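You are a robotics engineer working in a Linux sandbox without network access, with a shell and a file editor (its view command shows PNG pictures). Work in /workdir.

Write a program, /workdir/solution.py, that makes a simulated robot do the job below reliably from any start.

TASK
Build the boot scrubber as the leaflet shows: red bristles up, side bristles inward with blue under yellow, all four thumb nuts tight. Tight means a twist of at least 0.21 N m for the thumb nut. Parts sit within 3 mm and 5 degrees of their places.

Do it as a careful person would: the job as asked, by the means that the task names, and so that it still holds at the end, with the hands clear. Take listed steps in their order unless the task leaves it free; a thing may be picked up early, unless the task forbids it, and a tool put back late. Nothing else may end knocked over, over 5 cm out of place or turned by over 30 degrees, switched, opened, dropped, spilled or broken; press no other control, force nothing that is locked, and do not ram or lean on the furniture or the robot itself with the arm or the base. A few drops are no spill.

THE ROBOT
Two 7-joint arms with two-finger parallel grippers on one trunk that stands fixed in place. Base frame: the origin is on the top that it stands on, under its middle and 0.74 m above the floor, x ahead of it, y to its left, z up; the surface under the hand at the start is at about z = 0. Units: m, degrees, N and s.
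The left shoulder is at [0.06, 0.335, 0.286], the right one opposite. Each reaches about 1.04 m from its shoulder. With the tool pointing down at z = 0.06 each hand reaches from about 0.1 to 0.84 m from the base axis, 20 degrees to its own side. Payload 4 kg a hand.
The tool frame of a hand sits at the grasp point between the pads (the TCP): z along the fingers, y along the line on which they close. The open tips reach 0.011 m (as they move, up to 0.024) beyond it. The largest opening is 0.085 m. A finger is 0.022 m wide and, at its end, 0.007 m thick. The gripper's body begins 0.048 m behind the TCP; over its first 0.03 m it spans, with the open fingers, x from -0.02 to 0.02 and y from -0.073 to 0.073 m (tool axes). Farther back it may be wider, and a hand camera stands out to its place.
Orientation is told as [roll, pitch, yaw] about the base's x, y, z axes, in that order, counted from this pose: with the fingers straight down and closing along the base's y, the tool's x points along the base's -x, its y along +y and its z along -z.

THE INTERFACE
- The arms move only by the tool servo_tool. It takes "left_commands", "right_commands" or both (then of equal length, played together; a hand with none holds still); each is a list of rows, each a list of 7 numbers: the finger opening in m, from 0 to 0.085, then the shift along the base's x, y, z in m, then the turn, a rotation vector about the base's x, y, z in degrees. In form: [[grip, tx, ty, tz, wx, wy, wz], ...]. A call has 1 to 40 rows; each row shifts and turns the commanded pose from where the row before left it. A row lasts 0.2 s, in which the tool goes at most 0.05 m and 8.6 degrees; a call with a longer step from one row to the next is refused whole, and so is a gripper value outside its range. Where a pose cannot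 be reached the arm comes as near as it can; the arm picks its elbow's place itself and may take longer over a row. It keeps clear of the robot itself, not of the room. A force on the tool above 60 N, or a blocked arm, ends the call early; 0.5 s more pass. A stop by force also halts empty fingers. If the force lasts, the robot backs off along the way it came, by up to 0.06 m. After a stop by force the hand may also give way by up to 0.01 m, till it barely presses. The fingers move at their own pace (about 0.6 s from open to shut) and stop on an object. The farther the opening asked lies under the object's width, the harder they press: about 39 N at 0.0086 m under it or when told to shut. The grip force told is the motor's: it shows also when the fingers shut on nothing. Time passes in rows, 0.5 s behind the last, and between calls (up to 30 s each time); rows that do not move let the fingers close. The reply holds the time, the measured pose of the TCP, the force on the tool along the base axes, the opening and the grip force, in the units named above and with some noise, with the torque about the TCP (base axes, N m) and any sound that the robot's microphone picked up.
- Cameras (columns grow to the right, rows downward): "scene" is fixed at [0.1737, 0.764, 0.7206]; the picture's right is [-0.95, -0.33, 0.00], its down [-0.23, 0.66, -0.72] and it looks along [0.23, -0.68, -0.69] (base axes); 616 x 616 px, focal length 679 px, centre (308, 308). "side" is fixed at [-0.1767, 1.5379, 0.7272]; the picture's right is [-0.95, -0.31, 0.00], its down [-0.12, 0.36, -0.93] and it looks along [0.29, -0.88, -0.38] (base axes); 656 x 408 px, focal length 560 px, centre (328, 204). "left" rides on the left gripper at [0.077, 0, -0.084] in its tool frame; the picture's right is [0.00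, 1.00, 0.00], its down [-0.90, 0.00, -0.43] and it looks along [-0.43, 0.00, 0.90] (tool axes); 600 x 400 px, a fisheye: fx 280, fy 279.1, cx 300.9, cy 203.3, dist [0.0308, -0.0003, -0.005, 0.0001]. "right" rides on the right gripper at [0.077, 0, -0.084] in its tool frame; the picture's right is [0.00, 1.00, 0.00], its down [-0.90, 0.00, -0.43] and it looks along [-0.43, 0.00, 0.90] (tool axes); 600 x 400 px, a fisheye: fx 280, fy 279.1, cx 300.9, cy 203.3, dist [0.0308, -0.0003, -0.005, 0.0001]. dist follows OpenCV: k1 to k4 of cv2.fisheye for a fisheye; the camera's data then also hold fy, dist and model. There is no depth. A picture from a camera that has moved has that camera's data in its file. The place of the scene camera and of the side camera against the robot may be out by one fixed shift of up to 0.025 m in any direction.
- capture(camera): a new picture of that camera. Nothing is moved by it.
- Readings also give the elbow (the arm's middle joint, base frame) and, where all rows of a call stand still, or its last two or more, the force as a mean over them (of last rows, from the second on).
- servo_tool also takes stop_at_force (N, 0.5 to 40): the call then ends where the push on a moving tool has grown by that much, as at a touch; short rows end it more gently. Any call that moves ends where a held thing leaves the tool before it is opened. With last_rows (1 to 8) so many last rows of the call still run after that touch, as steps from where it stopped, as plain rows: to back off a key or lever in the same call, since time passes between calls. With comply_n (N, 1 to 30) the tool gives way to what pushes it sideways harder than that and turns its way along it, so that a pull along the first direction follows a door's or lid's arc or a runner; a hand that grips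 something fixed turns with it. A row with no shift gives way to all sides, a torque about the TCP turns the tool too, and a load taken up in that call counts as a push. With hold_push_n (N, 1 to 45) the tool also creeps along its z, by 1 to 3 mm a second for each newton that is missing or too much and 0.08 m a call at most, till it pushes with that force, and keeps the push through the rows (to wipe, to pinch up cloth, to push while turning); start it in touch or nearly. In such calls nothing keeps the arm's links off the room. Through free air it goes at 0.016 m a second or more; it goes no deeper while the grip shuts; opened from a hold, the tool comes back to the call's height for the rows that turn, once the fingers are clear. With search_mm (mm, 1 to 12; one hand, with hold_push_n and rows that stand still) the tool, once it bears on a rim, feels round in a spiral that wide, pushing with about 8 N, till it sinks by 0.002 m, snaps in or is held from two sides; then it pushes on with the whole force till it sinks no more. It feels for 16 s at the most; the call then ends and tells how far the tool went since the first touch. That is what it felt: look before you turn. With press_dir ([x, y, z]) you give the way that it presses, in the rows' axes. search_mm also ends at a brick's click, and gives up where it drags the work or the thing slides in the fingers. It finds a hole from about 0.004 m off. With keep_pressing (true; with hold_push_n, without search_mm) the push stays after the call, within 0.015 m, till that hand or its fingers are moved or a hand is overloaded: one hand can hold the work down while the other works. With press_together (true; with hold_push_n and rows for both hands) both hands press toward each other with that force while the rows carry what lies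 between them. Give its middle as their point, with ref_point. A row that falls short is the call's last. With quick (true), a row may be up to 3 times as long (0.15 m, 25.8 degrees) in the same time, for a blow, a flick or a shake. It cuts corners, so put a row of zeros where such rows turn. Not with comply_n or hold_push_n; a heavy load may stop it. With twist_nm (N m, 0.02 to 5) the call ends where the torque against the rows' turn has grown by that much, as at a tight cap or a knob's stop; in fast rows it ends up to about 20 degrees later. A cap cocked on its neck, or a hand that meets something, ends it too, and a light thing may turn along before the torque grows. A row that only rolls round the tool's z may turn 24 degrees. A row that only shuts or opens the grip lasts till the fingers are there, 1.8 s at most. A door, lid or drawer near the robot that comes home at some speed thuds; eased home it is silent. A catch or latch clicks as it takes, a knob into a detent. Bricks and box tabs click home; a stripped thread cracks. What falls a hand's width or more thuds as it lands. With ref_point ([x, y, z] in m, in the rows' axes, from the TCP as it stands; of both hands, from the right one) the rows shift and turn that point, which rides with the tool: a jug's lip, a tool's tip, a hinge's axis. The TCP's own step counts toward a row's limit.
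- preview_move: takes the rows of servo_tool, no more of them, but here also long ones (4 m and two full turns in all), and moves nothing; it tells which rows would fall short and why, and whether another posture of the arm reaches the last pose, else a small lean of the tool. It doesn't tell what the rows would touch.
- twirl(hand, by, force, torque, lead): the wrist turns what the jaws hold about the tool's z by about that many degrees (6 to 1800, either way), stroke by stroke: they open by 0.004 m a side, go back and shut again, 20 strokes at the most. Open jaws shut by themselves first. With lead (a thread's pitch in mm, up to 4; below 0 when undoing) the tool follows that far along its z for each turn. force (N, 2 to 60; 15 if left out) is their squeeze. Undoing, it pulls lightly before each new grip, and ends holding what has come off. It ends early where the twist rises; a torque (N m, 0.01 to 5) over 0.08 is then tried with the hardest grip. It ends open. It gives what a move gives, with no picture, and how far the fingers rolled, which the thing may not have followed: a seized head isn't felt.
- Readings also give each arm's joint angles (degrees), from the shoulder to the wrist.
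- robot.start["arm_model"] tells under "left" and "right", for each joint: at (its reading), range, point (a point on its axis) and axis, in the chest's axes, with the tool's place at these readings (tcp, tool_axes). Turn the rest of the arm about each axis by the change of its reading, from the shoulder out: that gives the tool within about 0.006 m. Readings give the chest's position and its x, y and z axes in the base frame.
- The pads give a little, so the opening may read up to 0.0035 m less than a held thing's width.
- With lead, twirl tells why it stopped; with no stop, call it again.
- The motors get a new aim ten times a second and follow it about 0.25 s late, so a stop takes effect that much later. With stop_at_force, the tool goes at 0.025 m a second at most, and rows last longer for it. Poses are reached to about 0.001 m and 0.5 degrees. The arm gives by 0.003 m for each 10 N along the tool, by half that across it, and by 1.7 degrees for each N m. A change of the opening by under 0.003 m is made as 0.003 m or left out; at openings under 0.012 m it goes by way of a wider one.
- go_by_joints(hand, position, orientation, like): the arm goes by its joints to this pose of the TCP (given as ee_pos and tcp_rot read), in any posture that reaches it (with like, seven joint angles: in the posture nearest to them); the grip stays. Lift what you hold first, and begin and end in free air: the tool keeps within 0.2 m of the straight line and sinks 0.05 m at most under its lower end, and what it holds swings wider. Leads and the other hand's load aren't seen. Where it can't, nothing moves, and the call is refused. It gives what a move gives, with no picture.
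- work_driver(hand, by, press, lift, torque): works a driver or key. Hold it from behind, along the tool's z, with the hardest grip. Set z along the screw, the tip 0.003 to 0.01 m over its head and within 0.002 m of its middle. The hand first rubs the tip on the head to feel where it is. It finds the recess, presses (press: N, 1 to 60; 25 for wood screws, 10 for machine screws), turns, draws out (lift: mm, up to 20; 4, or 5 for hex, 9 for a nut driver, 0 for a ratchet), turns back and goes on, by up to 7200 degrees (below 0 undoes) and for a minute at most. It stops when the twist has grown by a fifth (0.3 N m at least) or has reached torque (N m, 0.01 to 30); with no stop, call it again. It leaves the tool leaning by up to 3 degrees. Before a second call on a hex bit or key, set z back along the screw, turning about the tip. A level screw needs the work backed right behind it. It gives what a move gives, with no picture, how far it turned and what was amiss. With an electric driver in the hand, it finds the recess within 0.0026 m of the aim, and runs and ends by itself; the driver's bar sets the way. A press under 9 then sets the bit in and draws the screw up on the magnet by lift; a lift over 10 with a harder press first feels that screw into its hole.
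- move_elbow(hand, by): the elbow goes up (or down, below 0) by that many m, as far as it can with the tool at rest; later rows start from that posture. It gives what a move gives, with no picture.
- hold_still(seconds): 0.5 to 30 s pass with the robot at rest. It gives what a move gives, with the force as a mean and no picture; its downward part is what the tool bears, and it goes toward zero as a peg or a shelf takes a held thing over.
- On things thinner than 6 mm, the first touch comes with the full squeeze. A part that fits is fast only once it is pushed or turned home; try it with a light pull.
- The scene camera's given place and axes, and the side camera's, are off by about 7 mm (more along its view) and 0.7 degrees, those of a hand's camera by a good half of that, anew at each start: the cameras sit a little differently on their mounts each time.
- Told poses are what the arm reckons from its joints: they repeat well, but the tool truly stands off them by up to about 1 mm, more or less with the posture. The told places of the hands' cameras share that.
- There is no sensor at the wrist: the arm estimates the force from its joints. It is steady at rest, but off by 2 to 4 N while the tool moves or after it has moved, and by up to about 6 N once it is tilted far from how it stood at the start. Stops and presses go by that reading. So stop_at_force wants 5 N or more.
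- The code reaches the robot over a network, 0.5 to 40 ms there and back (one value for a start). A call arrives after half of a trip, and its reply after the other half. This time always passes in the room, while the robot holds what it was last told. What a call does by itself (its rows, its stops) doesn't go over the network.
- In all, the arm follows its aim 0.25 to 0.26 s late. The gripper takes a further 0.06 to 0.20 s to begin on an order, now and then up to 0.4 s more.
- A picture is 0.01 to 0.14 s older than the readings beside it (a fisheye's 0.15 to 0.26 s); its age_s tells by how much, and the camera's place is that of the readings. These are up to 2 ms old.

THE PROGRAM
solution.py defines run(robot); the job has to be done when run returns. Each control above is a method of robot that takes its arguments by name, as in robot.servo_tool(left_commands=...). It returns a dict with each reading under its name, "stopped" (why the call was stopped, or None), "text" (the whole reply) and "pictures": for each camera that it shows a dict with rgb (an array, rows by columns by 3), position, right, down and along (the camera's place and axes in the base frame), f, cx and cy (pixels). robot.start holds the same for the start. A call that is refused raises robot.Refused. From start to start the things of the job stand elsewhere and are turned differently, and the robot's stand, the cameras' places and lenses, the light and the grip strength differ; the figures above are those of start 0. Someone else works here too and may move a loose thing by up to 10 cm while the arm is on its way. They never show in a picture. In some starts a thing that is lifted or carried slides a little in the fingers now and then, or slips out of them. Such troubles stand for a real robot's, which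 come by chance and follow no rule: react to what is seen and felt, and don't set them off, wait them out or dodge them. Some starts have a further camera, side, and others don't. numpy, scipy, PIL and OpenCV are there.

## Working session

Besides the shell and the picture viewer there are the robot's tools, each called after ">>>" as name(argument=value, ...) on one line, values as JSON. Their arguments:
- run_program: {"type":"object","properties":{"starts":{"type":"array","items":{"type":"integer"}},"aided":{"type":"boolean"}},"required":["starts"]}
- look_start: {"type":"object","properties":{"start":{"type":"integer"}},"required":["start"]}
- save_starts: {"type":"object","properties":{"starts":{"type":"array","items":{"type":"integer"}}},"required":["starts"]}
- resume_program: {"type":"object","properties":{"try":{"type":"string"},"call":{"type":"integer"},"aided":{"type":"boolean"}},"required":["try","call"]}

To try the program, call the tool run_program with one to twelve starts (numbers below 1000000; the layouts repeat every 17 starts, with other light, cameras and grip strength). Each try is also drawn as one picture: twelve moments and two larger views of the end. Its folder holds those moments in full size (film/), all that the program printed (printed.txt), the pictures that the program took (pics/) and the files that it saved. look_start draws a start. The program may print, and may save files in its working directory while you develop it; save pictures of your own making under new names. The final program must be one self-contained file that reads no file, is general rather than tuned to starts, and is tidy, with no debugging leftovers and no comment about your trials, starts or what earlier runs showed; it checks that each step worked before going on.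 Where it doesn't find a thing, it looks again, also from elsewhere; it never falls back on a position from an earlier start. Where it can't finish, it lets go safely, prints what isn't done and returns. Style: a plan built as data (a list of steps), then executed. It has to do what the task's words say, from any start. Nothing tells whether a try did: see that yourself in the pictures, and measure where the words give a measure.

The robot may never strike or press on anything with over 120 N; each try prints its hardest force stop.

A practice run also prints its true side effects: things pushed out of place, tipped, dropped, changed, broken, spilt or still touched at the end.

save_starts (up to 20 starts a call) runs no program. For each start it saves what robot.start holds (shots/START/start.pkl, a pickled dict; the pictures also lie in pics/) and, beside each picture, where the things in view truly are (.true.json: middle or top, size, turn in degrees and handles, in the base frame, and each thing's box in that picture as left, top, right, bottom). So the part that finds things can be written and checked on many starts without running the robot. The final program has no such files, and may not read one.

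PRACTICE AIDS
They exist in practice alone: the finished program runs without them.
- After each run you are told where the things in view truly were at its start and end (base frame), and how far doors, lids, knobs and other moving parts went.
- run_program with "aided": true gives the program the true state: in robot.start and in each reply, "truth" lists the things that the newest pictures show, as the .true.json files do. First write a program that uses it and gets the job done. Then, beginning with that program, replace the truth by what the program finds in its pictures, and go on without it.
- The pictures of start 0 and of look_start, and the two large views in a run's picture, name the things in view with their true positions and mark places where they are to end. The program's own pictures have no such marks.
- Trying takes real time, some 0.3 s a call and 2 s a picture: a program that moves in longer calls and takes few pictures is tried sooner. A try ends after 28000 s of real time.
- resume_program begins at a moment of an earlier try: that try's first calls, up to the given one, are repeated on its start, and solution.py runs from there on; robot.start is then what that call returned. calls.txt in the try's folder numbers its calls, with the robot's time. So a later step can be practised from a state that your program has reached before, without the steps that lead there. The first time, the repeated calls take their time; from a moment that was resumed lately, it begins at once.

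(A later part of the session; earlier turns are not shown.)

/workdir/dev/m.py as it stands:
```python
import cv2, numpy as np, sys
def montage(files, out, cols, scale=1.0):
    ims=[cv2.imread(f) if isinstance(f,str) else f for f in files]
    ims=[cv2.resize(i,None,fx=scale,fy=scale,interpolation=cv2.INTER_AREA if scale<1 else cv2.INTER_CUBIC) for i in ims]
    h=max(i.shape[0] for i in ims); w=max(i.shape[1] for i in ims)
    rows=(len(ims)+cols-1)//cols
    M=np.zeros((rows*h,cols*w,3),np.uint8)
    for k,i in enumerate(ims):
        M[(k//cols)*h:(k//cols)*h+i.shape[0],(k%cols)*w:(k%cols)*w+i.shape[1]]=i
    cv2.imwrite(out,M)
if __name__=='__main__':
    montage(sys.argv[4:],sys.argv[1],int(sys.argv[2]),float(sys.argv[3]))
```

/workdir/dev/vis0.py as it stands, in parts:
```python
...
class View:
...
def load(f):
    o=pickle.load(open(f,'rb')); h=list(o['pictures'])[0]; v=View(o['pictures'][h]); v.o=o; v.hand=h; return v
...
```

View /workdir/start0/pics/000_scene.png

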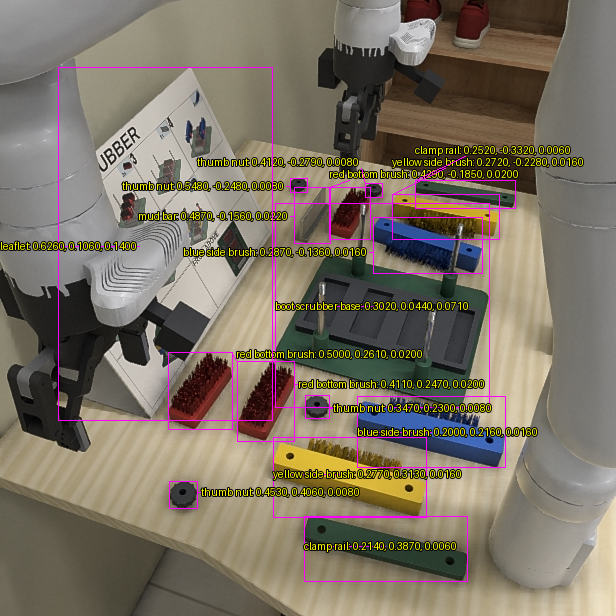

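```bash
cd /workdir; cat dev/fitbase.py; cat solution.py; ls runs/006_start0 | head -100
```

```text
from dev.vis0 import *
import sys
D=dict(px=135,py=120,pz=6,pr=12,tx0=-129,tx1=121,ty=64,tz=18,fz=8,a0=-124,a1=-99,ay=56,b0=-72,b1=-30,c0=-1,c1=41,d0=70,d1=112,by=51,sx0=-78,sx1=72,sy=95,cr=11,cz=46,sr=4,sz=141,tr=3.2,ez=5)
def seg(a,b,step=5,m=3):
    a=np.array(a,float);b=np.array(b,float);L=np.linalg.norm(b-a);t=(b-a)/L
    return a,b,t
def model(d,eye):
    P=[];T=[];N=[]
    def line(name,a,b,n):
        a=np.array(a,float);b=np.array(b,float); s=(np.arange(n)+.5)/n
        P.append(a+s[:,None]*(b-a));T.append(np.tile((b-a)/np.linalg.norm(b-a),(n,1)));N.extend([name]*n)
    def ring(name,c,r,n):
        a=np.arange(n)*2*np.pi/n; P.append(np.array(c)+r*np.stack([np.cos(a),np.sin(a),0*a],1));T.append(np.stack([-np.sin(a),np.cos(a),0*a],1));N.extend([name]*n)
    for s in (-1,1):
        line('plate',(-115,s*d['py'],d['pz']),(115,s*d['py'],d['pz']),30)
        line('plate',(s*d['px'],-100,d['pz']),(s*d['px'],100,d['pz']),30)
        line('tray',(-120,s*d['ty'],d['tz']),(115,s*d['ty'],d['tz']),30)
        line('tray',(d['tx1'] if s>0 else d['tx0'],-58,d['tz']),(d['tx1'] if s>0 else d['tx0'],58,d['tz']),15)
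        for k in 'abcd':
            y=d['ay'] if k=='a' else d['by']; x=d[k+('1' if s>0 else '0')]
            line('rim',(x,-47,d['tz']),(x,47,d['tz']),12)
            line('rim',(d[k+'0']+3,s*y,d['tz']),(d[k+'1']-3,s*y,d['tz']),6)
            line('floor',(x,-42,d['fz']),(x,42,d['fz']),12)
        for x in (d['sx0'],d['sx1']):
            c=np.array([x,s*d['sy'],0]); e=eye-c; e[2]=0; dist=np.linalg.norm(e); e/=dist; w=np.array([-e[1],e[0],0])
            ring('ctop',c+[0,0,d['cz']],d['cr'],16)
            ring('tip',c+[0,0,d['sz']],d['tr'],10)
            for k in (-1,1):
                for nm,r,z0,z1,n in (('collar',d['cr'],12,42,6),('stud',d['sr'],60,135,12)):
                    q=min(r/dist,0.99); o=c+r*(k*w*np.sqrt(1-q*q)+e*q); line(nm,o+[0,0,z0],o+[0,0,z1],n)
    return np.vstack(P)/1000,np.vstack(T),np.array(N)
def Rz(a): return np.array([[np.cos(a),-np.sin(a),0],[np.sin(a),np.cos(a),0],[0,0,1]])
def hidden(P,eye,d,N):
    P=P*1000; h=np.zeros(len(P),bool); r=eye-P
    for x in (d['sx0'],d['sx1']):
        for y in (-d['sy'],d['sy']):
            c=np.array([x,y]); own=np.linalg.norm(P[:,:2]-c,axis=1)<12.5
            t=np.clip(((c-P[:,:2])*r[:,:2]).sum(1)/(r[:,:2]**2).sum(1),0,1); q=P+t[:,None]*r; dd=np.linalg.norm(q[:,:2]-c,axis=1)
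            h|=~own&(((dd<14)&(q[:,2]<55))|((dd<7)&(q[:,2]<150)))
            h|=own&(N=='ctop')&(dd<6)&(t>0)
    return h
def run(files,b0,hand,free,use_tcp=False,d=None,per_view=False,verbose=True):
    V=[load(f) for f in files]
    for v in V:
        v.mask=open_mask()
        if use_tcp:
            st=v.o['reading']; Rt=v.R0@np.array([[0,1,0],[-.9029,0,-.4299],[-.4299,0,.9029]]); v.p0=np.array(st[hand+'_ee_pos'])+Rt@[0.077,0,-0.0844]
    d=dict(d or D); x=np.r_[b0[0],b0[1],0,b0[2],np.zeros(6),[d[k]/1000 for k in free]]
    def unpack(x):
        dd=dict(d); dd.update({k:x[10+i]*1000 for i,k in enumerate(free)}); return dd
    def pts(x,v):
        dd=unpack(x); v.corr(x[4:10]); R=Rz(x[3]); eye=(v.p-x[:3])@R*1000
        P,T,N=model(dd,eye); return P@R.T+x[:3],T@R.T,N,P,eye,dd
    for it,rng in enumerate((10,7,5,3,2,2)):
        obs=[]
        for v in V:
            W,T,N,P,eye,dd=pts(x,v); q,n,ok,g=measure(v,W,T,rng); ok&=~hidden(P,eye,dd,N)
            Pm=P*1000
            inward=np.where(np.abs(T@Rz(x[3])[:,0])>.5,1,0)
            fl=N=='floor'; wall=np.zeros(len(P),bool)
            for k in 'abcd':
                wall|=(np.abs(Pm[:,0]-dd[k+'0'])<1e-3)&(eye[0]>Pm[:,0]+60); wall|=(np.abs(Pm[:,0]-dd[k+'1'])<1e-3)&(eye[0]<Pm[:,0]-60)
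            ok&=~fl|wall
            if it<3: ok&=np.isin(N,['plate','tray','stud','collar'])
            ok&=~((N=='plate')&(Pm[:,0]<-130)&(np.abs(Pm[:,1])<75))
            obs.append((q,n,ok,N))
        def res(x,sep=False):
            r=[((v.proj(pts(x,v)[0]) -q)*n).sum(1)[ok] for v,(q,n,ok,N) in zip(V,obs)]
            return r if sep else np.concatenate(r+[(x[10:]-np.array([d[k]/1000 for k in free]))*(2000 if it<2 else 50)])
        x=least_squares(res,x,loss='cauchy',f_scale=max(0.4,rng/5),x_scale=1e-3,max_nfev=15).x
    r=res(x,True); allN=np.concatenate([N[ok] for q,n,ok,N in obs]); ra=np.concatenate(r)
    print(hand,'tcp' if use_tcp else 'cam','base',x[:3]*1000,np.degrees(x[3]),'cam',x[4:7]*1000,np.degrees(x[7:10]),'med',np.median(np.abs(ra)))
    if verbose:
        print({k:round(float(np.median(np.abs(ra[allN==k]))),2) for k in set(allN)}); print({k:round(float(v),2) for k,v in unpack(x).items() if k in free})
    if per_view:
        for v,(q,n,ok,N) in zip(V,obs):
            f=lambda y:((v.proj(pts(np.r_[x[:4]+y,x[4:]],v)[0]) -q)*n).sum(1)[ok]
            y=least_squares(f,np.zeros(4),loss='cauchy',f_scale=.4,x_scale=1e-3).x; print('   ',np.round(y[:3]*1000,2),np.round(np.degrees(y[3]),2),np.round(np.median(np.abs(f(y))),2))
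    return x,V,pts
if __name__=='__main__':
    free=[k for k in D if k not in ('px','py','pr','ez','pz')]
    for s,b in ((0,(0.302,0.044,0)),(3,(0.333,0.003,np.radians(-1)))):
        for h,k0 in (('right',0),('left',26)):
            fs=[f'runs/004_start{s}/v{k0+k}.pkl' for k in (0,1,2,3,4,5,8,9,10,11,12)]
            x,V,pts=run(fs,b,h,free+['pz'])
            if s==0 and h=='right': cv2.imwrite('dev/a.png',draw(V[2],pts(x,V[2])[0],3))
import numpy as np, cv2, pickle, os
from scipy.spatial.transform import Rotation as Rot
R0=np.diag([-1.,1.,-1.])
def rpy(r): return Rot.from_euler('xyz',r,degrees=True)
class Arm:
    def __init__(s,robot,hand):
        s.robot=robot; s.hand=hand; s.last=robot.start
        s.p=np.array(robot.start[hand+'_ee_pos']); s.r=rpy(robot.start[hand+'_tcp_rot']); s.g=min(0.085,robot.start[hand+'_grip_width'])
    def rows(s,p=None,r=None,g=None,step=0.045,ang=8.0,n=None):
        p=s.p if p is None else np.array(p,float); r=s.r if r is None else (r if isinstance(r,Rot) else rpy(r)); g=s.g if g is None else g
        d=p-s.p; w=(r*s.r.inv()).as_rotvec(degrees=True)
        n=n or int(max(1,np.ceil(np.linalg.norm(d)/step),np.ceil(np.linalg.norm(w)/ang)))
        s.p,s.r,s.g=p,r,g
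        return [[float(g)]+[float(x) for x in d/n]+[float(x) for x in w/n]]*n
    def send(s,rows,**k):
        for i in range(0,len(rows),40):
            s.last=s.robot.servo_tool(**{s.hand+'_commands':rows[i:i+40]},**k)
        return s.last
    def go(s,p=None,r=None,g=None,step=0.045,n=None,settle=0,**k):
        rows=s.rows(p,r,g,step,n=n); rows+= [[s.g,0,0,0,0,0,0]]*settle
        o=s.send(rows,**k); s.show(); return o
    def sync(s):
        s.p=np.array(s.last[s.hand+'_ee_pos']); s.r=rpy(s.last[s.hand+'_tcp_rot'])
    def show(s,tag=''):
        o=s.last;h=s.hand
        print(tag,h,'t',o['t'],'cmd',np.round(s.p,4),'pos',o[h+'_ee_pos'],o[h+'_tcp_rot'],'F',o[h+'_ft_force'],'T',o[h+'_wrist_torque'],'w',o[h+'_grip_width'],o[h+'_grip_force'],'stop',o['stopped'],flush=True)
    def snap(s,name):
        o=s.robot.capture(camera=s.hand)
        pickle.dump(o,open(name+'.pkl','wb'))
        cv2.imwrite(name+'.png',o['pictures'][s.hand]['rgb'][:,:,::-1])
        return o
import sys
def quiet():
    sys.stdout=open('log.txt','w')
def goto(A,p,yaw=None,tilt=0,g=None,settle=0,**k):
    if not hasattr(A,'yaw'): A.yaw=0
    yaw=A.yaw if yaw is None else yaw
    n=int(np.ceil(abs(yaw-A.yaw)/90)) or 1; p0=A.p.copy(); y0=A.yaw; rows=[]
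    for i in range(1,n+1): rows+=A.rows(p0+(np.array(p)-p0)*i/n,[0,tilt,y0+(yaw-y0)*i/n],g)
    A.yaw=yaw; A.send(rows+[[A.g,0,0,0,0,0,0]]*settle,**k); A.show(); print('   ',A.last[A.hand+'_joint angles'],A.last[A.hand+'_elbow'])
def shot(A,name):
    o=A.snap(name); o['reading']=A.last; pickle.dump(o,open(name+'.pkl','wb'))
def run(robot):
    quiet()
    import time
    R=Arm(robot,'right'); t0=time.time()
    def st(tag,o):
        R.last=o; n=[t for t in o['truth'] if 'nut' in t['name'] and t['centre'][2]>0.1]; b=[t for t in o['truth'] if 'base' in t['name']]
        print(tag,int(time.time()-t0),o['t'],o['right_ee_pos'][2],o['right_tcp_rot'],o['right_joint angles'][6],o['right_elbow'][2],'F',o['right_ft_force'],'Tz',o['right_wrist_torque'][2],o['right_grip_width'],[(t['centre'][2],t['yaw']) for t in n+b],(o['stopped'] or '')[:18],o['text'].split('chest axes')[1][55:150] if not o['stopped'] else '',flush=True)
    def rows(g,a,n): return [[g,0,0,0,0,0,a/n]]*n
    def S(r,**k): return robot.servo_tool(right_commands=r,**k)
    robot.capture(camera='right')
    st('a',S(rows(0,-140,6),twist_nm=0.4))
    for i in range(9):
        z=0.1584-0.00125*(140+i*280)/360-0.0005; R.sync()
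        st('back',S(rows(0.04,0,1)+rows(0.04,280,12)+[[0.04,0,0,z-R.p[2],0,0,0]]+rows(0,0,1)))
        o=S(rows(0,-280,12),twist_nm=0.4); st('turn',o)
        if o['stopped']: break
    st('hold',robot.hold_still(seconds=0.5))
    st('open',S(rows(0.04,0,1)+rows(0.04,60,3)))
    st('close',S(rows(0,0,3)))
    for i in range(22):
        st('step',S(rows(0,-1 if i<6 else -3,1)+rows(0,0,2)))
    st('open',S(rows(0.04,0,3)))
blue0.pkl
blue0.png
blue1.pkl
blue1.png
blue2.pkl
blue2.png
blue3.pkl
blue3.png
blue4.pkl
blue4.png
blue5.pkl
blue5.png
blue6.pkl
blue6.png
blue7.pkl
blue7.png
calls.txt
clamp0.pkl
clamp0.png
clamp1.pkl
clamp1.png
clamp2.pkl
clamp2.png
clamp3.pkl
clamp3.png
clamp4.pkl
clamp4.png
clamp5.pkl
clamp5.png
clamp6.pkl
clamp6.png
clamp7.pkl
clamp7.png
film
film.png
log.txt
mud0.pkl
mud0.png
mud1.pkl
mud1.png
mud2.pkl
mud2.png
mud3.pkl
mud3.png
mud4.pkl
mud4.png
mud5.pkl
mud5.png
mud6.pkl
mud6.png
mud7.pkl
mud7.png
pics
printed.txt
red0.pkl
red0.png
red1.pkl
red1.png
red2.pkl
red2.png
red3.pkl
red3.png
red4.pkl
red4.png
red5.pkl
red5.png
red6.pkl
red6.png
red7.pkl
red7.png
solution.py
thumb0.pkl
thumb0.png
thumb1.pkl
thumb1.png
thumb2.pkl
thumb2.png
thumb3.pkl
thumb3.png
thumb4.pkl
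thumb4.png
thumb5.pkl
thumb5.png
thumb6.pkl
thumb6.png
thumb7.pkl
thumb7.png
tw0.pkl
tw0.png
tw1.pkl
tw1.png
tw2.pkl
tw2.png
yellow0.pkl
yellow0.png
yellow1.pkl
yellow1.png
yellow2.pkl
yellow2.png
yellow3.pkl
```

```bash
cd /workdir; r=runs/006_start0; python3 dev/m.py dev/a.png 3 1 $r/red0.png $r/red1.png $r/red5.png $r/blue0.png $r/blue1.png $r/blue5.png $r/mud0.png $r/thumb0.png $r/thumb5.png; r=runs/004_start3; python3 dev/m.py dev/b.png 3 1 $r/v0.png $r/v4.png $r/v9.png $r/v16.png $r/v18.png $r/v20.png $r/v22.png $r/v24.png $r/v44.png; cat runs/004_start3/solution.py | sed -n '/^def run/,$p'
```

```text
def run(robot):
    R=Arm(robot,'right'); L=Arm(robot,'left')
    k=0
    def look(A,cam,pitch=25.5,yaw=0,roll=0):
        nonlocal k
        r=rpy([roll,pitch,yaw])
        p=np.array(cam)-r.apply(R0@np.array([0.077,0,-0.084]))
        if abs((r*A.r.inv()).magnitude())>1.7: 
            A.go((p+A.p)/2,[0,pitch,(yaw+A.r.as_euler('xyz',degrees=True)[2])/2])
        A.go(p,r,settle=3); A.sync(); o=A.snap(f'v{k}'); o['reading']=A.last; pickle.dump(o,open(f'v{k}.pkl','wb')); k+=1
        print(A.last[A.hand+'_joint angles'],[v for kk,v in A.last.items() if 'allow' in kk])
    b=np.array([t['centre'] for t in robot.start['truth'] if 'base' in t['name']][0]); b[2]=0
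    for A in (R,L):
        home=A.p.copy()
        for yaw in (0,-45,-80,0,45,90,135,90):
            d=np.array([np.cos(np.radians(yaw)),np.sin(np.radians(yaw)),0])
            look(A,b+[0,0,0.32]+0.04*d,25.5,yaw)
            look(A,b+[0,0,0.29]-0.09*d,0,yaw)
        s=1 if A is L else -1
        for x,y,z,yaw,pitch in ((0.32,0.25,0.3,0,25),(0.45,0.25,0.3,0,25),(0.42,0.3,0.22,0,10),(0.25,0.25,0.22,0,10),(0.2,0.3,0.2,0,0),(0.35,0.35,0.2,0,0),(0.42,0.2,0.2,0,15),(0.42,0.25,0.2,-s*60,0),(0.45,0.3,0.2,-s*90,0),(0.3,0.3,0.25,-s*70,0)):
            A.go([A.p[0],A.p[1],max(A.p[2],0.2)])
            r=rpy([0,pitch,yaw]); p=np.array([x,s*y,z])-r.apply(R0@np.array([0.077,0,-0.084])); A.go([p[0],p[1],0.2],r)
            look(A,[x,s*y,z],pitch,yaw)
        A.go([0.35,s*0.35,0.3],[0,0,0])
```

View /workdir/dev/a.png

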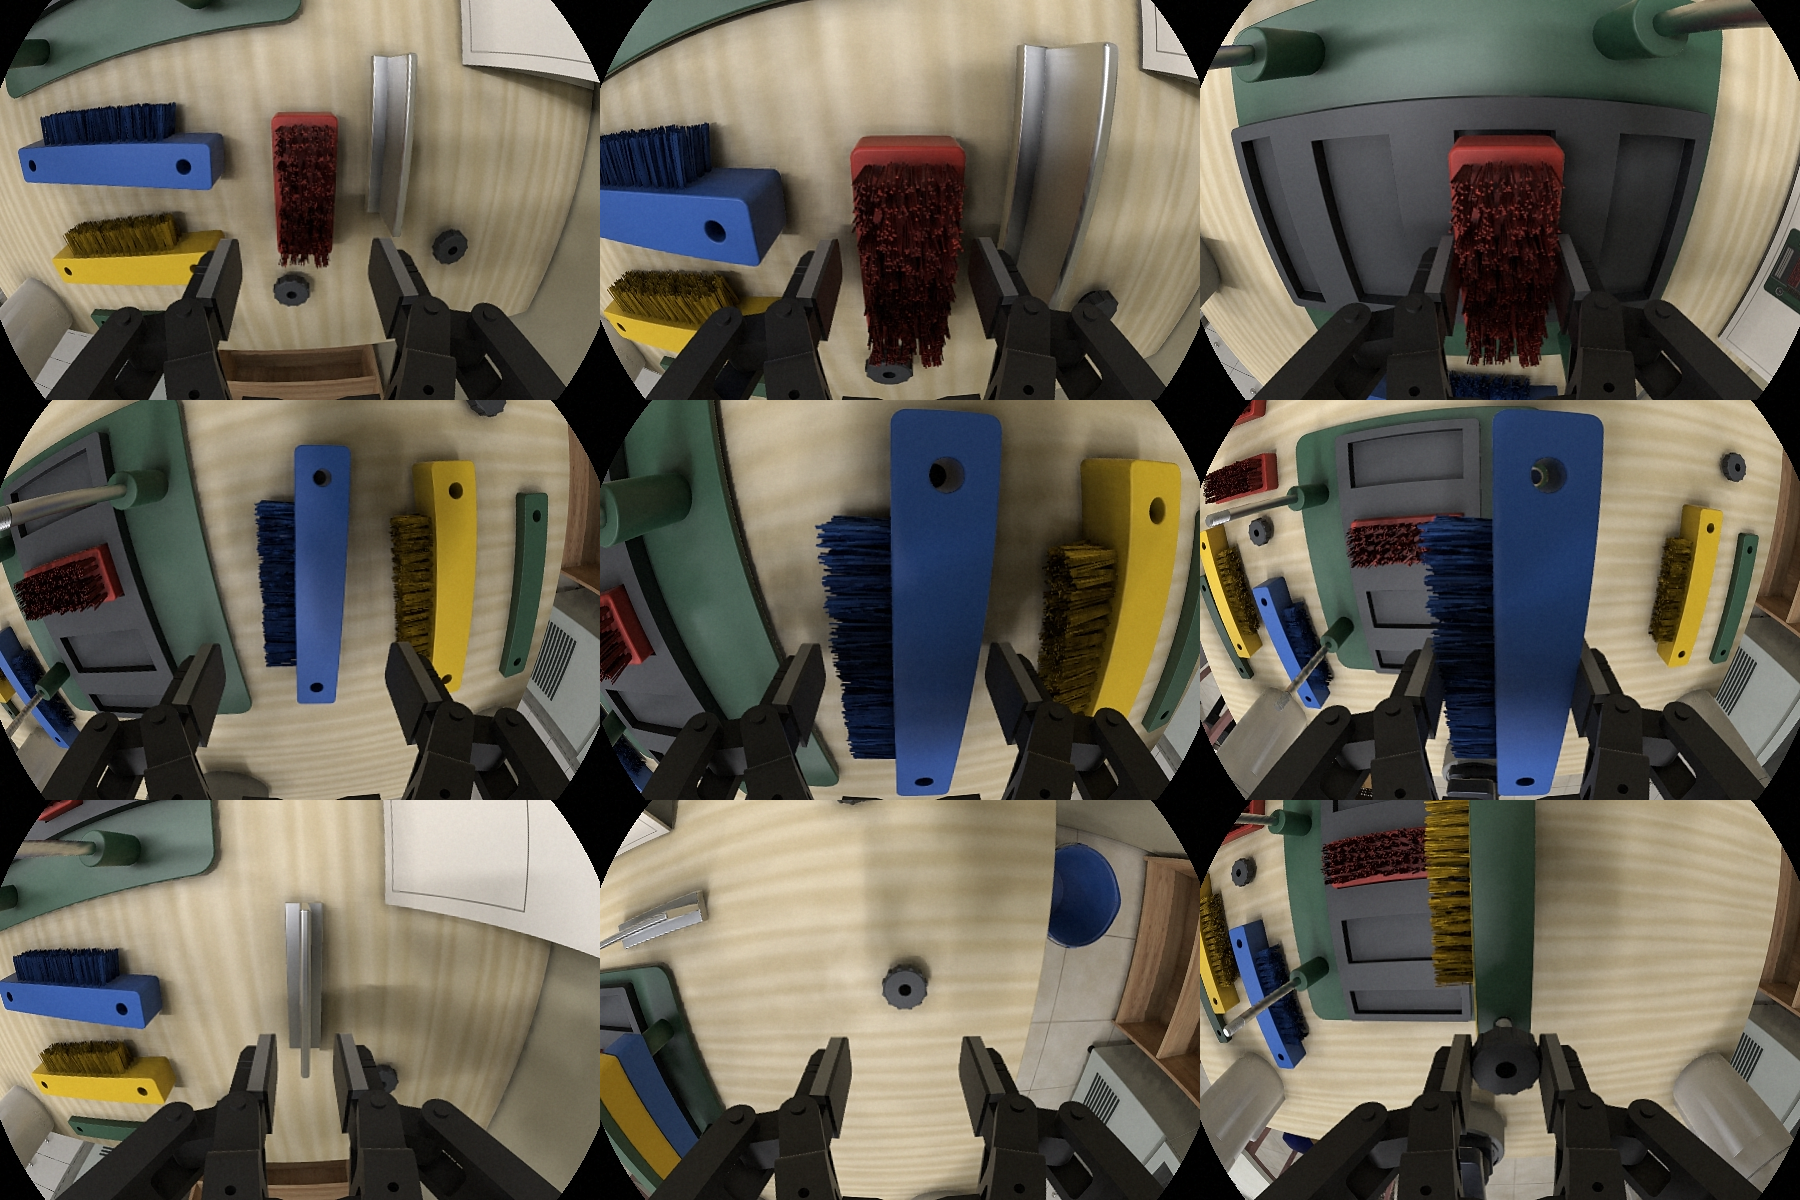

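View /workdir/dev/b.png

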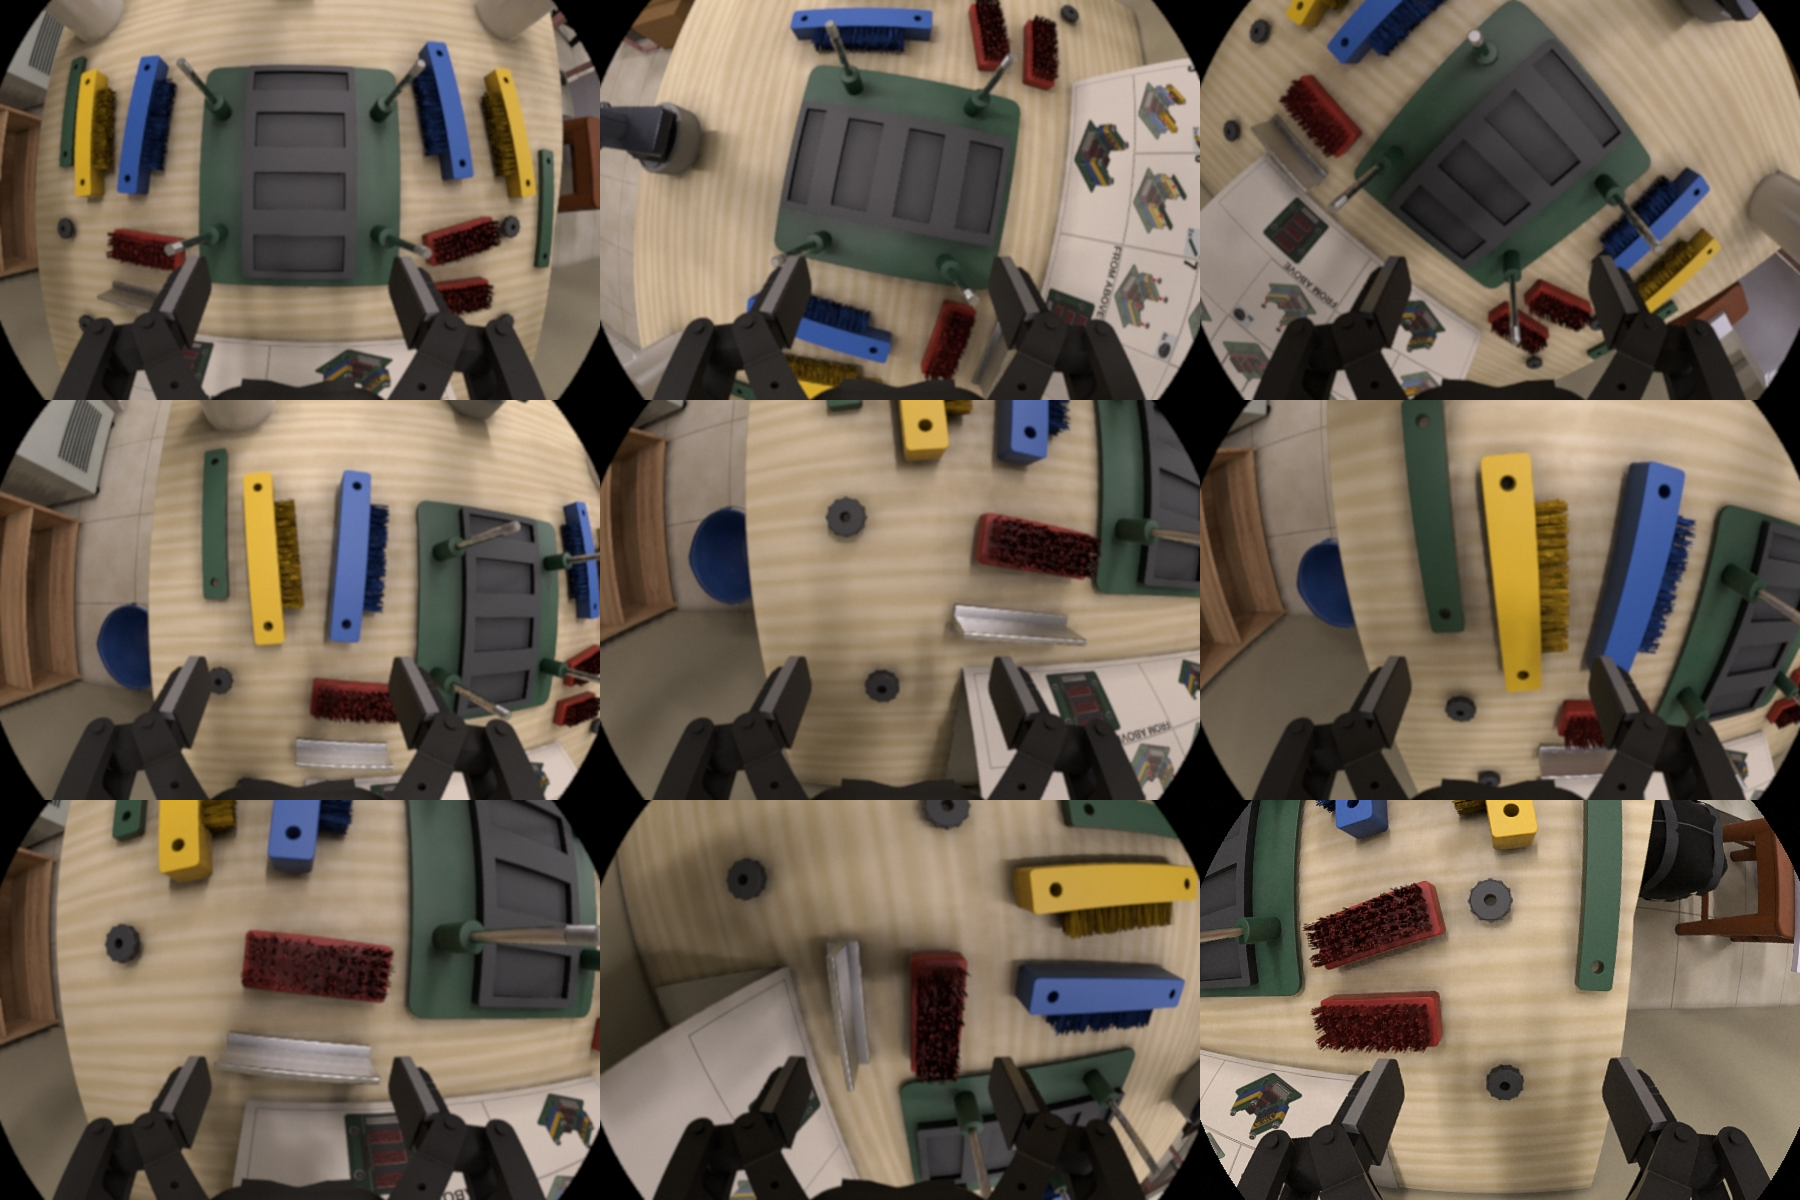

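```bash
cd /workdir; python3 -c "
import pickle,json,numpy as np
s=pickle.load(open('shots/0/start.pkl','rb'))
print(s.keys())
for h in ('left','right'):
    m=s['arm_model'][h]
    print(h, json.dumps(m)[:1500])
print({k:v for k,v in s['pictures']['left'].items() if k!='rgb'})
for i in range(17):
    T=[]
    import glob
    for f in glob.glob(f'shots/{i}/pics/*.true.json'):
        for t in json.load(open(f))['things']:
            if not any(t['name']==u['name'] and t['centre']==u['centre'] for u in T): T.append(t)
    s=pickle.load(open(f'shots/{i}/start.pkl','rb'))
    g=lambda n:[(t['centre'][0],t['centre'][1],t['yaw']) for t in T if n in t['name']]
    print(i,'base',g('base'),'leaf',g('leaf'),'nuts',[x[:2] for x in g('nut')],'bar',g('mud'),'R',np.round(s['right_ee_pos'],2),'L',np.round(s['left_ee_pos'],2))
"
```

```text
dict_keys(['stopped', 'text', 't', 'left_ee_pos', 'left_tcp_rot', 'left_ft_force', 'left_wrist_torque', 'left_grip_width', 'left_grip_force', 'left_joint angles', 'left_elbow', 'right_ee_pos', 'right_tcp_rot', 'right_ft_force', 'right_wrist_torque', 'right_grip_width', 'right_grip_force', 'right_joint angles', 'right_elbow', 'chest position', 'chest axes', 'pictures', 'arm_model'])
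left {"at": [3.42, 16.56, 34.04, 91.78, -9.56, 74.66, -147.95], "range": [[-175.0, 175.0], [-126.0, 126.0], [-175.0, 175.0], [2.0, 145.0], [-175.0, 175.0], [-117.0, 117.0], [-175.0, 175.0]], "point": [[0.06, 0.33, -0.1283], [0.0603, 0.3354, 0.0], [0.1206, 0.3382, 0.2017], [0.1835, 0.3291, 0.4023], [0.3569, 0.4303, 0.3459], [0.4435, 0.4844, 0.3177], [0.4435, 0.484, 0.1503]], "axis": [[0.0, 0.0, -1.0], [0.0596, 0.9982, 0.0], [0.2846, -0.017, 0.9585], [-0.4863, 0.8591, 0.1596], [0.8169, 0.5118, -0.2659], [-0.531, 0.8474, -0.0005], [-0.0009, -0.0011, -1.0]], "slides": [false, false, false, false, false, false, false], "tcp": [0.4434, 0.4839, 0.0082], "tool_axes": [[-1.0, -0.0004, 0.0009], [-0.0004, 1.0, -0.0011], [-0.0009, -0.0011, -1.0]]}
right {"at": [44.24, 21.91, -1.58, 88.67, 0.65, 69.37, 133.95], "range": [[-175.0, 175.0], [-126.0, 126.0], [-175.0, 175.0], [2.0, 145.0], [-175.0, 175.0], [-117.0, 117.0], [-175.0, 175.0]], "point": [[0.06, -0.33, -0.1283], [0.0637, -0.3339, 0.0], [0.1245, -0.2836, 0.1952], [0.1762, -0.2244, 0.3905], [0.3073, -0.0798, 0.3173], [0.3762, -0.0084, 0.28], [0.3762, -0.0082, 0.1126]], "axis": [[0.0, 0.0, 1.0], [-0.6976, 0.7165, 0.0], [-0.2674, -0.2604, -0.9277], [-0.7157, 0.6984, 0.0103], [-0.6513, -0.6726, 0.3515], [-0.7185, 0.6956, -0.0003], [-0.0008, -0.0004, 1.0]], "slides": [false, false, false, false, false, false, false], "tcp": [0.3763, -0.0082, -0.0295], "tool_axes": [[-1.0, 0.0022, -0.0008], [0.0022, 1.0, 0.0004], [0.0008, 0.0004, -1.0]]}
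{'position': array([0.3678, 0.4843, 0.3784]), 'right': array([ 7.0e-04,  1.0e+00, -3.4e-03]), 'down': array([9.028e-01, 9.000e-04, 4.301e-01]), 'along': array([ 0.4301, -0.0034, -0.9028]), 'f': 280.0, 'cx': 300.9, 'cy': 203.3, 'fy': 279.1, 'dist': array([ 0.0308, -0.0003, -0.005 ,  0.0001]), 'model': 'fisheye', 'age_s': 0.231}
0 base [(0.302, 0.044, -90.0)] leaf [(0.626, 0.106, -90.0)] nuts [(0.347, 0.23), (0.453, 0.406), (0.412, -0.279), (0.548, -0.248)] bar [(0.487, -0.156, -93.0)] R [ 0.38 -0.01  0.26] L [0.44 0.48 0.29]
1 base [(0.336, 0.007, -88.0)] leaf [(0.625, 0.048, -91.0)] nuts [(0.379, 0.288), (0.552, 0.327), (0.399, -0.306), (0.512, -0.345)] bar [(0.496, -0.226, -96.0)] R [ 0.45 -0.11  0.3 ] L [0.44 0.32 0.26]
2 base [(0.314, 0.051, -93.0)] leaf [(0.569, -0.007, -90.0)] nuts [(0.317, 0.413), (0.473, 0.363), (0.381, -0.282), (0.497, -0.253)] bar [(0.428, -0.148, -85.0)] R [0.38 0.02 0.33] L [0.41 0.43 0.31]
3 base [(0.333, 0.003, -91.0)] leaf [(0.624, -0.036, -91.0)] nuts [(0.402, 0.291), (0.545, 0.301), (0.406, -0.34), (0.551, -0.316)] bar [(0.494, -0.201, -96.0)] R [ 0.46 -0.06  0.25] L [0.45 0.31 0.33]
4 base [(0.304, 0.051, -85.0)] leaf [(0.574, 0.042, -92.0)] nuts [(0.38, 0.371), (0.5, 0.36), (0.382, -0.246), (0.564, -0.225)] bar [(0.433, -0.161, -90.0)] R [ 0.38 -0.01  0.27] L [0.44 0.45 0.3 ]
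5 base [(0.315, 0.044, -94.0)] leaf [(0.627, 0.051, -90.0)] nuts [(0.401, 0.355), (0.569, 0.365), (0.394, -0.322), (0.483, -0.277)] bar [(0.499, -0.179, -85.0)] R [ 0.38 -0.    0.29] L [0.5  0.38 0.31]
6 base [(0.294, 0.044, -97.0)] leaf [(0.572, 0.003, -91.0)] nuts [(0.37, 0.367), (0.505, 0.325), (0.354, -0.262), (0.414, -0.274)] bar [(0.432, -0.167, -85.0)] R [0.38 0.01 0.31] L [0.53 0.5  0.27]
7 base [(0.27, 0.046, -83.0)] leaf [(0.574, 0.045, -90.0)] nuts [(0.381, 0.365), (0.443, 0.404), (0.365, -0.254), (0.505, -0.239)] bar [(0.449, -0.18, -84.0)] R [ 0.38 -0.03  0.33] L [0.47 0.44 0.24]
8 base [(0.236, 0.038, -85.0)] leaf [(0.572, 0.013, -91.0)] nuts [(0.381, 0.358), (0.438, 0.335), (0.364, -0.286), (0.459, -0.288)] bar [(0.435, -0.112, -81.0)] R [0.38 0.   0.26] L [0.42 0.35 0.28]
9 base [(0.292, 0.045, -87.0)] leaf [(0.569, 0.024, -91.0)] nuts [(0.355, 0.347), (0.543, 0.312), (0.372, -0.278), (0.5, -0.282)] bar [(0.442, -0.177, -95.0)] R [0.38 0.02 0.32] L [0.48 0.47 0.32]
10 base [(0.327, 0.042, -96.0)] leaf [(0.62, -0.038, -89.0)] nuts [(0.422, 0.352), (0.54, 0.371), (0.4, -0.272), (0.467, -0.257)] bar [(0.493, -0.165, -86.0)] R [0.38 0.02 0.27] L [0.48 0.53 0.26]
11 base [(0.303, 0.041, -94.0)] leaf [(0.631, 0.016, -90.0)] nuts [(0.405, 0.393), (0.513, 0.345), (0.428, -0.271), (0.454, -0.331)] bar [(0.501, -0.108, -100.0)] R [ 0.37 -0.05  0.33] L [0.44 0.44 0.26]
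12 base [(0.3, 0.041, -94.0)] leaf [(0.619, 0.045, -90.0)] nuts [(0.437, 0.368), (0.592, 0.323), (0.422, -0.271), (0.514, -0.284)] bar [(0.495, -0.158, -101.0)] R [ 0.45 -0.08  0.31] L [0.47 0.44 0.26]
13 base [(0.276, 0.044, -86.0)] leaf [(0.574, 0.045, -90.0)] nuts [(0.351, 0.401), (0.504, 0.369), (0.339, -0.319), (0.506, -0.262)] bar [(0.456, -0.141, -87.0)] R [ 0.37 -0.03  0.32] L [0.43 0.47 0.34]
14 base [(0.327, 0.058, -89.0)] leaf [(0.574, 0.045, -90.0)] nuts [(0.382, 0.377), (0.453, 0.379), (0.374, -0.3), (0.442, -0.283)] bar [(0.44, -0.147, -85.0)] R [0.38 0.03 0.28] L [0.45 0.57 0.26]
15 base [(0.337, 0.038, -87.0)] leaf [(0.624, 0.045, -90.0)] nuts [(0.431, 0.36), (0.553, 0.354), (0.42, -0.27), (0.604, -0.237)] bar [(0.503, -0.18, -96.0)] R [ 0.38 -0.    0.27] L [0.45 0.44 0.25]
16 base [(0.332, 0.044, -91.0)] leaf [(0.628, 0.06, -90.0)] nuts [(0.423, 0.325), (0.573, 0.315), (0.428, -0.296), (0.584, -0.212)] bar [(0.506, -0.125, -92.0)] R [0.38 0.01 0.31] L [0.48 0.47 0.26]
```

```bash
mkdir -p /workdir/src; cd /workdir/src; cat > a_geometry.py <<'EOF'
"""Builds the boot scrubber in the order of its leaflet.

Every part is found with the hand cameras by fitting its outline to the pictures.  Lengths are
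in millimetres and angles in degrees; a pose is a 4 x 4 matrix, in the robot's base frame unless
something else is said.
"""
import itertools
from dataclasses import dataclass, field
from functools import cached_property

import cv2
import numpy as np
from scipy.spatial.transform import Rotation


class Trouble(Exception):
    """An attempt has failed; the step can be tried again."""


class Impasse(Exception):
    """The job can't be carried on."""


# ---------------------------------------------------------------------------------------- poses

DOWN = np.diag([-1.0, 1.0, -1.0, 1.0])  # the tool with its fingers straight down, at yaw 0


def shift(x=0.0, y=0.0, z=0.0):
    pose = np.eye(4)
    pose[:3, 3] = x, y, z
    return pose


def spin(x=0.0, y=0.0, z=0.0):
    """The turn by a rotation vector."""
    pose = np.eye(4)
    pose[:3, :3] = Rotation.from_rotvec([x, y, z], degrees=True).as_matrix()
    return pose


def rotation_vector(pose):
    return Rotation.from_matrix(pose[:3, :3]).as_rotvec(degrees=True)


def inverse(pose):
    return np.linalg.inv(pose)


def transform(pose, points):
    return points @ pose[:3, :3].T + pose[:3, 3]


def unit(vectors):
    return vectors / (np.linalg.norm(vectors, axis=-1, keepdims=True) + 1e-9)


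def wrap(angle):
    return (angle + 180) % 360 - 180


def yaw_of(pose):
    return np.degrees(np.arctan2(-pose[0, 1], pose[1, 1]))


def lean_of(pose):
    return np.degrees(np.arccos(min(1.0, abs(pose[2, 2]))))


def distance(a, b):
    return np.linalg.norm(a[:3, 3] - b[:3, 3])


def angle(a, b):
    return np.linalg.norm(rotation_vector(inverse(a) @ b))


def at_height(pose, z):
    return shift(z=z - pose[2, 3]) @ pose


EOF
cat > b_shapes.py <<'EOF'
# --------------------------------------------------------------------------------------- shapes

class Solid:
    """An upright prism over a rectangle with round corners; its rims are rounded by `bevel`."""

    def __init__(self, x, y, z, corner=0.0, bevel=0.0, sharp=True):
        self.low, self.high = np.sort(np.array([x, y, z], float), axis=1).T
        self.middle, self.half = (self.low + self.high) / 2, (self.high - self.low) / 2
        self.corner, self.bevel = corner, bevel
        self.sharp = sharp  # False for bristles, whose outline is ragged

    def gap(self, points):
        """The distance of each point from the solid, below zero inside it."""
        over = np.abs(points - self.middle) - self.half
        side = over[:, :2] + self.corner
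        side = np.hypot(*np.maximum(side, 0).T) + np.minimum(side.max(1), 0) - self.corner
        return (np.hypot(np.maximum(side, 0), np.maximum(over[:, 2], 0))
                + np.minimum(np.maximum(side, over[:, 2]), 0))

    def hides(self, eye, points, margin):
        """Which of the points lie behind the solid's box, grown by the margin."""
        sight = eye - points + 1e-9
        a, b = (self.low - margin - points) / sight, (self.high + margin - points) / sight
        enter, leave = np.minimum(a, b).max(1), np.maximum(a, b).min(1)
        return (enter < leave) & (leave > 0) & (enter < 1)

    @cached_property
    def surface(self):
        """Points all over the solid, at most 5 mm apart."""
        axes = [np.linspace(-h, h, int(np.ceil(h / 2.5)) + 1) for h in self.half]
        grid = np.stack(np.meshgrid(*axes), -1).reshape(-1, 3)
        grid = grid[(np.abs(grid) > self.half - 1e-6).any(1)]
        core = np.clip(grid[:, :2], self.corner - self.half[:2], self.half[:2] - self.corner)
        out = grid[:, :2] - core
        grid[:, :2] = core + unit(out) * np.minimum(np.hypot(*out.T), self.corner)[:, None]
        return grid + self.middle


def post(x, y, radius, z, bevel=0.0):
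    return Solid((x - radius, x + radius), (y - radius, y + radius), z, radius, bevel)


@dataclass(eq=False)
class Kind:
    """A kind of thing, in its own frame: x along it, z up from the face that it stands on."""
    name: str
    colour: str
    solids: list
    hollows: list = field(default_factory=list)  # holes and pockets
    twins: tuple = (0, 180)                      # turns about z that leave it looking the same
    width: float = 0.0                           # between the fingers
    grip_y: float = 0.0                          # the middle between the fingers
    tip_z: float = 0.0                           # how low the finger tips may go
    grip_x: tuple = (0,)                         # where along it the fingers may close

    @cached_property
    def surface(self):
        return np.vstack([solid.surface for solid in self.solids])


@dataclass(eq=False)
class Thing:
    kind: Kind
    pose: np.ndarray

    @property
    def surface(self):
        return transform(self.pose, self.kind.surface)


STUD_X, STUD_Y, STUD_TOP = 72.0, 93.0, 141.4
STUDS = [(x, y) for y in (-STUD_Y, STUD_Y) for x in (-STUD_X, STUD_X)]
POCKET_FLOOR, TRAY_TOP, COLLAR_TOP = 11.0, 19.7, 48.0
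BRUSH_POCKETS, BAR_POCKET = (-47.0, 23.0, 93.0), -108.0
THREAD_START, THREAD_PITCH, NUT_SEAT = 131.6, 1.25, 124.0

BASE = Kind(
    "base", "green",
    [Solid((-135, 135), (-120, 120), (0, 7.5), 12, 1), Solid((-129.5, 129.5), (-64, 64), (7.5, TRAY_TOP))]
    + [post(x, y, 11, (7.5, COLLAR_TOP)) for x, y in STUDS]
    + [post(x, y, 4, (COLLAR_TOP, STUD_TOP), 0.9) for x, y in STUDS],
    [Solid((x - 21, x + 21), (-51, 51), (POCKET_FLOOR, TRAY_TOP)) for x in BRUSH_POCKETS]
    + [Solid((BAR_POCKET - 13, BAR_POCKET + 13), (-56, 56), (POCKET_FLOOR, TRAY_TOP))],
    twins=(0,))
RED = Kind(
    "red brush", "red",
    [Solid((-50, 50), (-20, 20), (0, 18), 4, 1.5), Solid((-47, 47), (-17, 17), (18, 39), sharp=False)],
    width=40, tip_z=11.5, grip_x=(0, -10, 10, -20, 20))
BAR = Kind(
    "mud bar", "steel",
    [Solid((-55, 55), (-12, 12), (0, 6), 1, 0.5), Solid((-55, 55), (-2.5, 2.5), (6, 44), 1, 1)],
    width=5, tip_z=18, grip_x=(0, -12, 12, -24, 24))
BLUE, YELLOW = (Kind(
    colour + " brush", colour,
    [Solid((-90, 90), (-14, 14), (0, 32), 4, 1.5), Solid((-55, 55), (14, 38), (4, 28), sharp=False)],
    [post(x, 0, 5, (0, 32)) for x in (-STUD_X, STUD_X)],
    twins=(0,), width=52, grip_y=12, tip_z=9, grip_x=(0, -12, 12, -24, 24, -36, 36))
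    for colour in ("blue", "yellow"))
RAIL = Kind(
    "rail", "green",
    [Solid((-90, 90), (-14, 14), (0, 12), 4, 1.5)],
    [post(x, 0, 5, (0, 12)) for x in (-STUD_X, STUD_X)],
    width=28, tip_z=2.2, grip_x=(0, -12, 12, -24, 24, -36, 36))
NUT = Kind(
    "thumb nut", "dark", [post(0, 0, 15, (0, 16), 1)], [post(0, 0, 4.5, (0, 16))],
    twins=tuple(range(0, 360, 20)), width=30.4, tip_z=3)
LEAFLET = Kind("leaflet", "white", [Solid((0, 322), (-210, 210), (-3, 0))], twins=(0,))
LEAFLET_SLOPE = spin(y=-60)
COLUMN = Kind("arm column", "white", [post(0, 0, 50, (0, 330))])


def tip_reach(opening):
    """How far the finger tips reach beyond the tool's point."""
    return np.interp(opening, [0, 15, 28, 40, 60, 85], [24.4, 24.5, 23.9, 22.8, 19.0, 11.0])


def finger_solids(opening):
    """The two fingers and their links in the tool's frame, each drawn out backward."""
    tip, inner = tip_reach(opening), opening / 2
    sections = [(11, 7, 0), (11, 14, 6), (20, min(36, 77 - inner), 40), (20, min(50, 77 - inner), 65)]
    return [Solid((-half, half), (side * inner, side * (inner + thick)), (-300, tip - behind))
            for side in (-1, 1) for half, thick, behind in sections]


HAND_BODY = [
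    Solid((-20, 20), (-40, 40), (-300, -48)), post(0, 0, 42, (-300, -98)),
    Solid((38, 100), (-14, 14), (-300, -82)), Solid((-55, -30), (-20, 20), (-300, -82)),
    Solid((0, 78), (-46, 46), (-300, -145))]


def hand_clearance(tool, opening, points):
    """The least distance between the hand at this pose and the points."""
    local = transform(inverse(tool), points)
    local = local[(np.abs(local[:, 0] - 22) < 105) & (np.abs(local[:, 1]) < 100) & (local[:, 2] < 50)]
    if not len(local):
        return 25.0
    return min(25.0, *(solid.gap(local).min() for solid in finger_solids(opening) + HAND_BODY))


EOF
cat > d_arm.py <<'EOF'
# ----------------------------------------------------------------------------------------- arms

WRIST_BEHIND_TOOL = 309.5
ROWS_PER_CALL = 40


class Arm:
    """One arm, with its gripper and its camera."""

    def __init__(self, robot, name):
        self.robot, self.name = robot, name
        self.side = 1 if name == "left" else -1
        self.shoulder = np.array([60.0, 335.0 * self.side, 286.0])
        self.reading = robot.start
        self.grip = min(85.0, self.width)  # the opening that is asked for
        self.mount = np.eye(4)             # how the camera truly sits, against what is told

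    def read(self, key):
        return np.array(self.reading[f"{self.name}_{key}"], float)

    @property
    def pose(self):
        turned = np.eye(4)
        turned[:3, :3] = Rotation.from_euler("xyz", self.read("tcp_rot"), degrees=True).as_matrix()
        return shift(*1000 * self.read("ee_pos")) @ turned @ DOWN

    @property
    def width(self):
        return 1000 * float(self.read("grip_width"))

    def wrist(self, tool):
        """From the shoulder to the wrist."""
        return tool[:3, 3] - WRIST_BEHIND_TOOL * tool[:3, 2] - self.shoulder

    def azimuth(self, tool):
        x, y, _ = self.wrist(tool)
        return np.degrees(np.arctan2(y, x))

    def swing(self, tool):
        """The tool's yaw against the arm's plane; the last joint has its stop at 0 and 360."""
        return (yaw_of(tool) - self.azimuth(tool)) % 360

    def strain(self, tool):
        """Zero where the arm takes this pose with ease, about one where it hardly can."""
        span = np.linalg.norm(self.wrist(tool))
        return max(0, (290 - span) / 25, (span - 660) / 50, (abs(self.swing(tool) - 180) - 125) / 30)

    def sweep(self, start, end):
        """Poses on a straight line, the tool turning the way round that the last joint allows."""
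        joint = 180 - self.side * self.read("joint angles")[6]
        expected = self.swing(end) - joint + wrap(self.azimuth(end) - self.azimuth(start))
        turn = expected + wrap(yaw_of(end) - yaw_of(start) - expected)
        lean = rotation_vector(inverse(start) @ spin(z=-turn) @ end)
        count = int(max(distance(start, end) / 44, (abs(turn) + np.linalg.norm(lean)) / 8)) + 1
        poses = []
        for part in np.arange(1, count + 1) / count:
            pose = spin(z=part * turn) @ start @ spin(*part * lean)
            pose[:3, 3] = (1 - part) * start[:3, 3] + part * end[:3, 3]
            poses.append(pose)
        return poses

    def rows(self, poses, step=45.0, turn=8.2):
        rows = []
        for a, b in zip([self.pose] + poses, poses):
            move, roll = b[:3, 3] - a[:3, 3], rotation_vector(b @ inverse(a))
            count = int(max(np.linalg.norm(move) / step, np.linalg.norm(roll) / turn)) + 1
            rows += [[self.grip / 1000, *(move / count / 1000).tolist(), *(roll / count).tolist()]] * count
        return rows

    def still(self, count):
        return [[self.grip / 1000] + [0.0] * 6] * count

    def play(self, rows, **options):
        """Runs the rows; returns why they were stopped, or None."""
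        for first in range(0, len(rows), ROWS_PER_CALL):
            batch = {f"{self.name}_commands": rows[first:first + ROWS_PER_CALL]}
            self.reading = self.robot.servo_tool(**batch, **options)
            if self.reading["stopped"]:
                return self.reading["stopped"]
        return None

    def reaches(self, poses):
        rows = self.rows(poses, step=400, turn=90)
        rows = rows if len(rows) <= ROWS_PER_CALL else self.rows(poses[::-3][::-1], step=400, turn=90)
        reply = self.robot.preview_move(**{f"{self.name}_commands": rows})
        return not any("fall short" in key for key in reply)

    def move(self, poses, step=45.0, rest=0):
        """Goes through the poses in free air."""
        stopped = self.play(self.rows(poses, step) + self.still(rest))
        if stopped or distance(self.pose, poses[-1]) > 6 or angle(self.pose, poses[-1]) > 4:
            raise Trouble(f"the {self.name} arm didn't get to its goal ({stopped or 'fell short'})")

    def feel(self, goal, force=10.0):
        """Goes slowly to the goal; returns whether it met something on the way."""
        return bool(self.play(self.rows([goal], step=4.5), stop_at_force=force))

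    def settle(self, goal):
        """Takes out what is left between the tool and a goal close by."""
        for _ in range(3):
            if distance(self.pose, goal) < 0.3 and angle(self.pose, goal) < 0.2:
                return
            self.move([goal], step=10, rest=1)

    def set_grip(self, opening):
        self.grip = float(np.clip(opening, 0, 85))
        self.play(self.still(2))

    def look(self):
        self.play(self.still(1))
        return View(self.robot.capture(camera=self.name)["pictures"][self.name], self)


EOF
```

```text
(no output)
```

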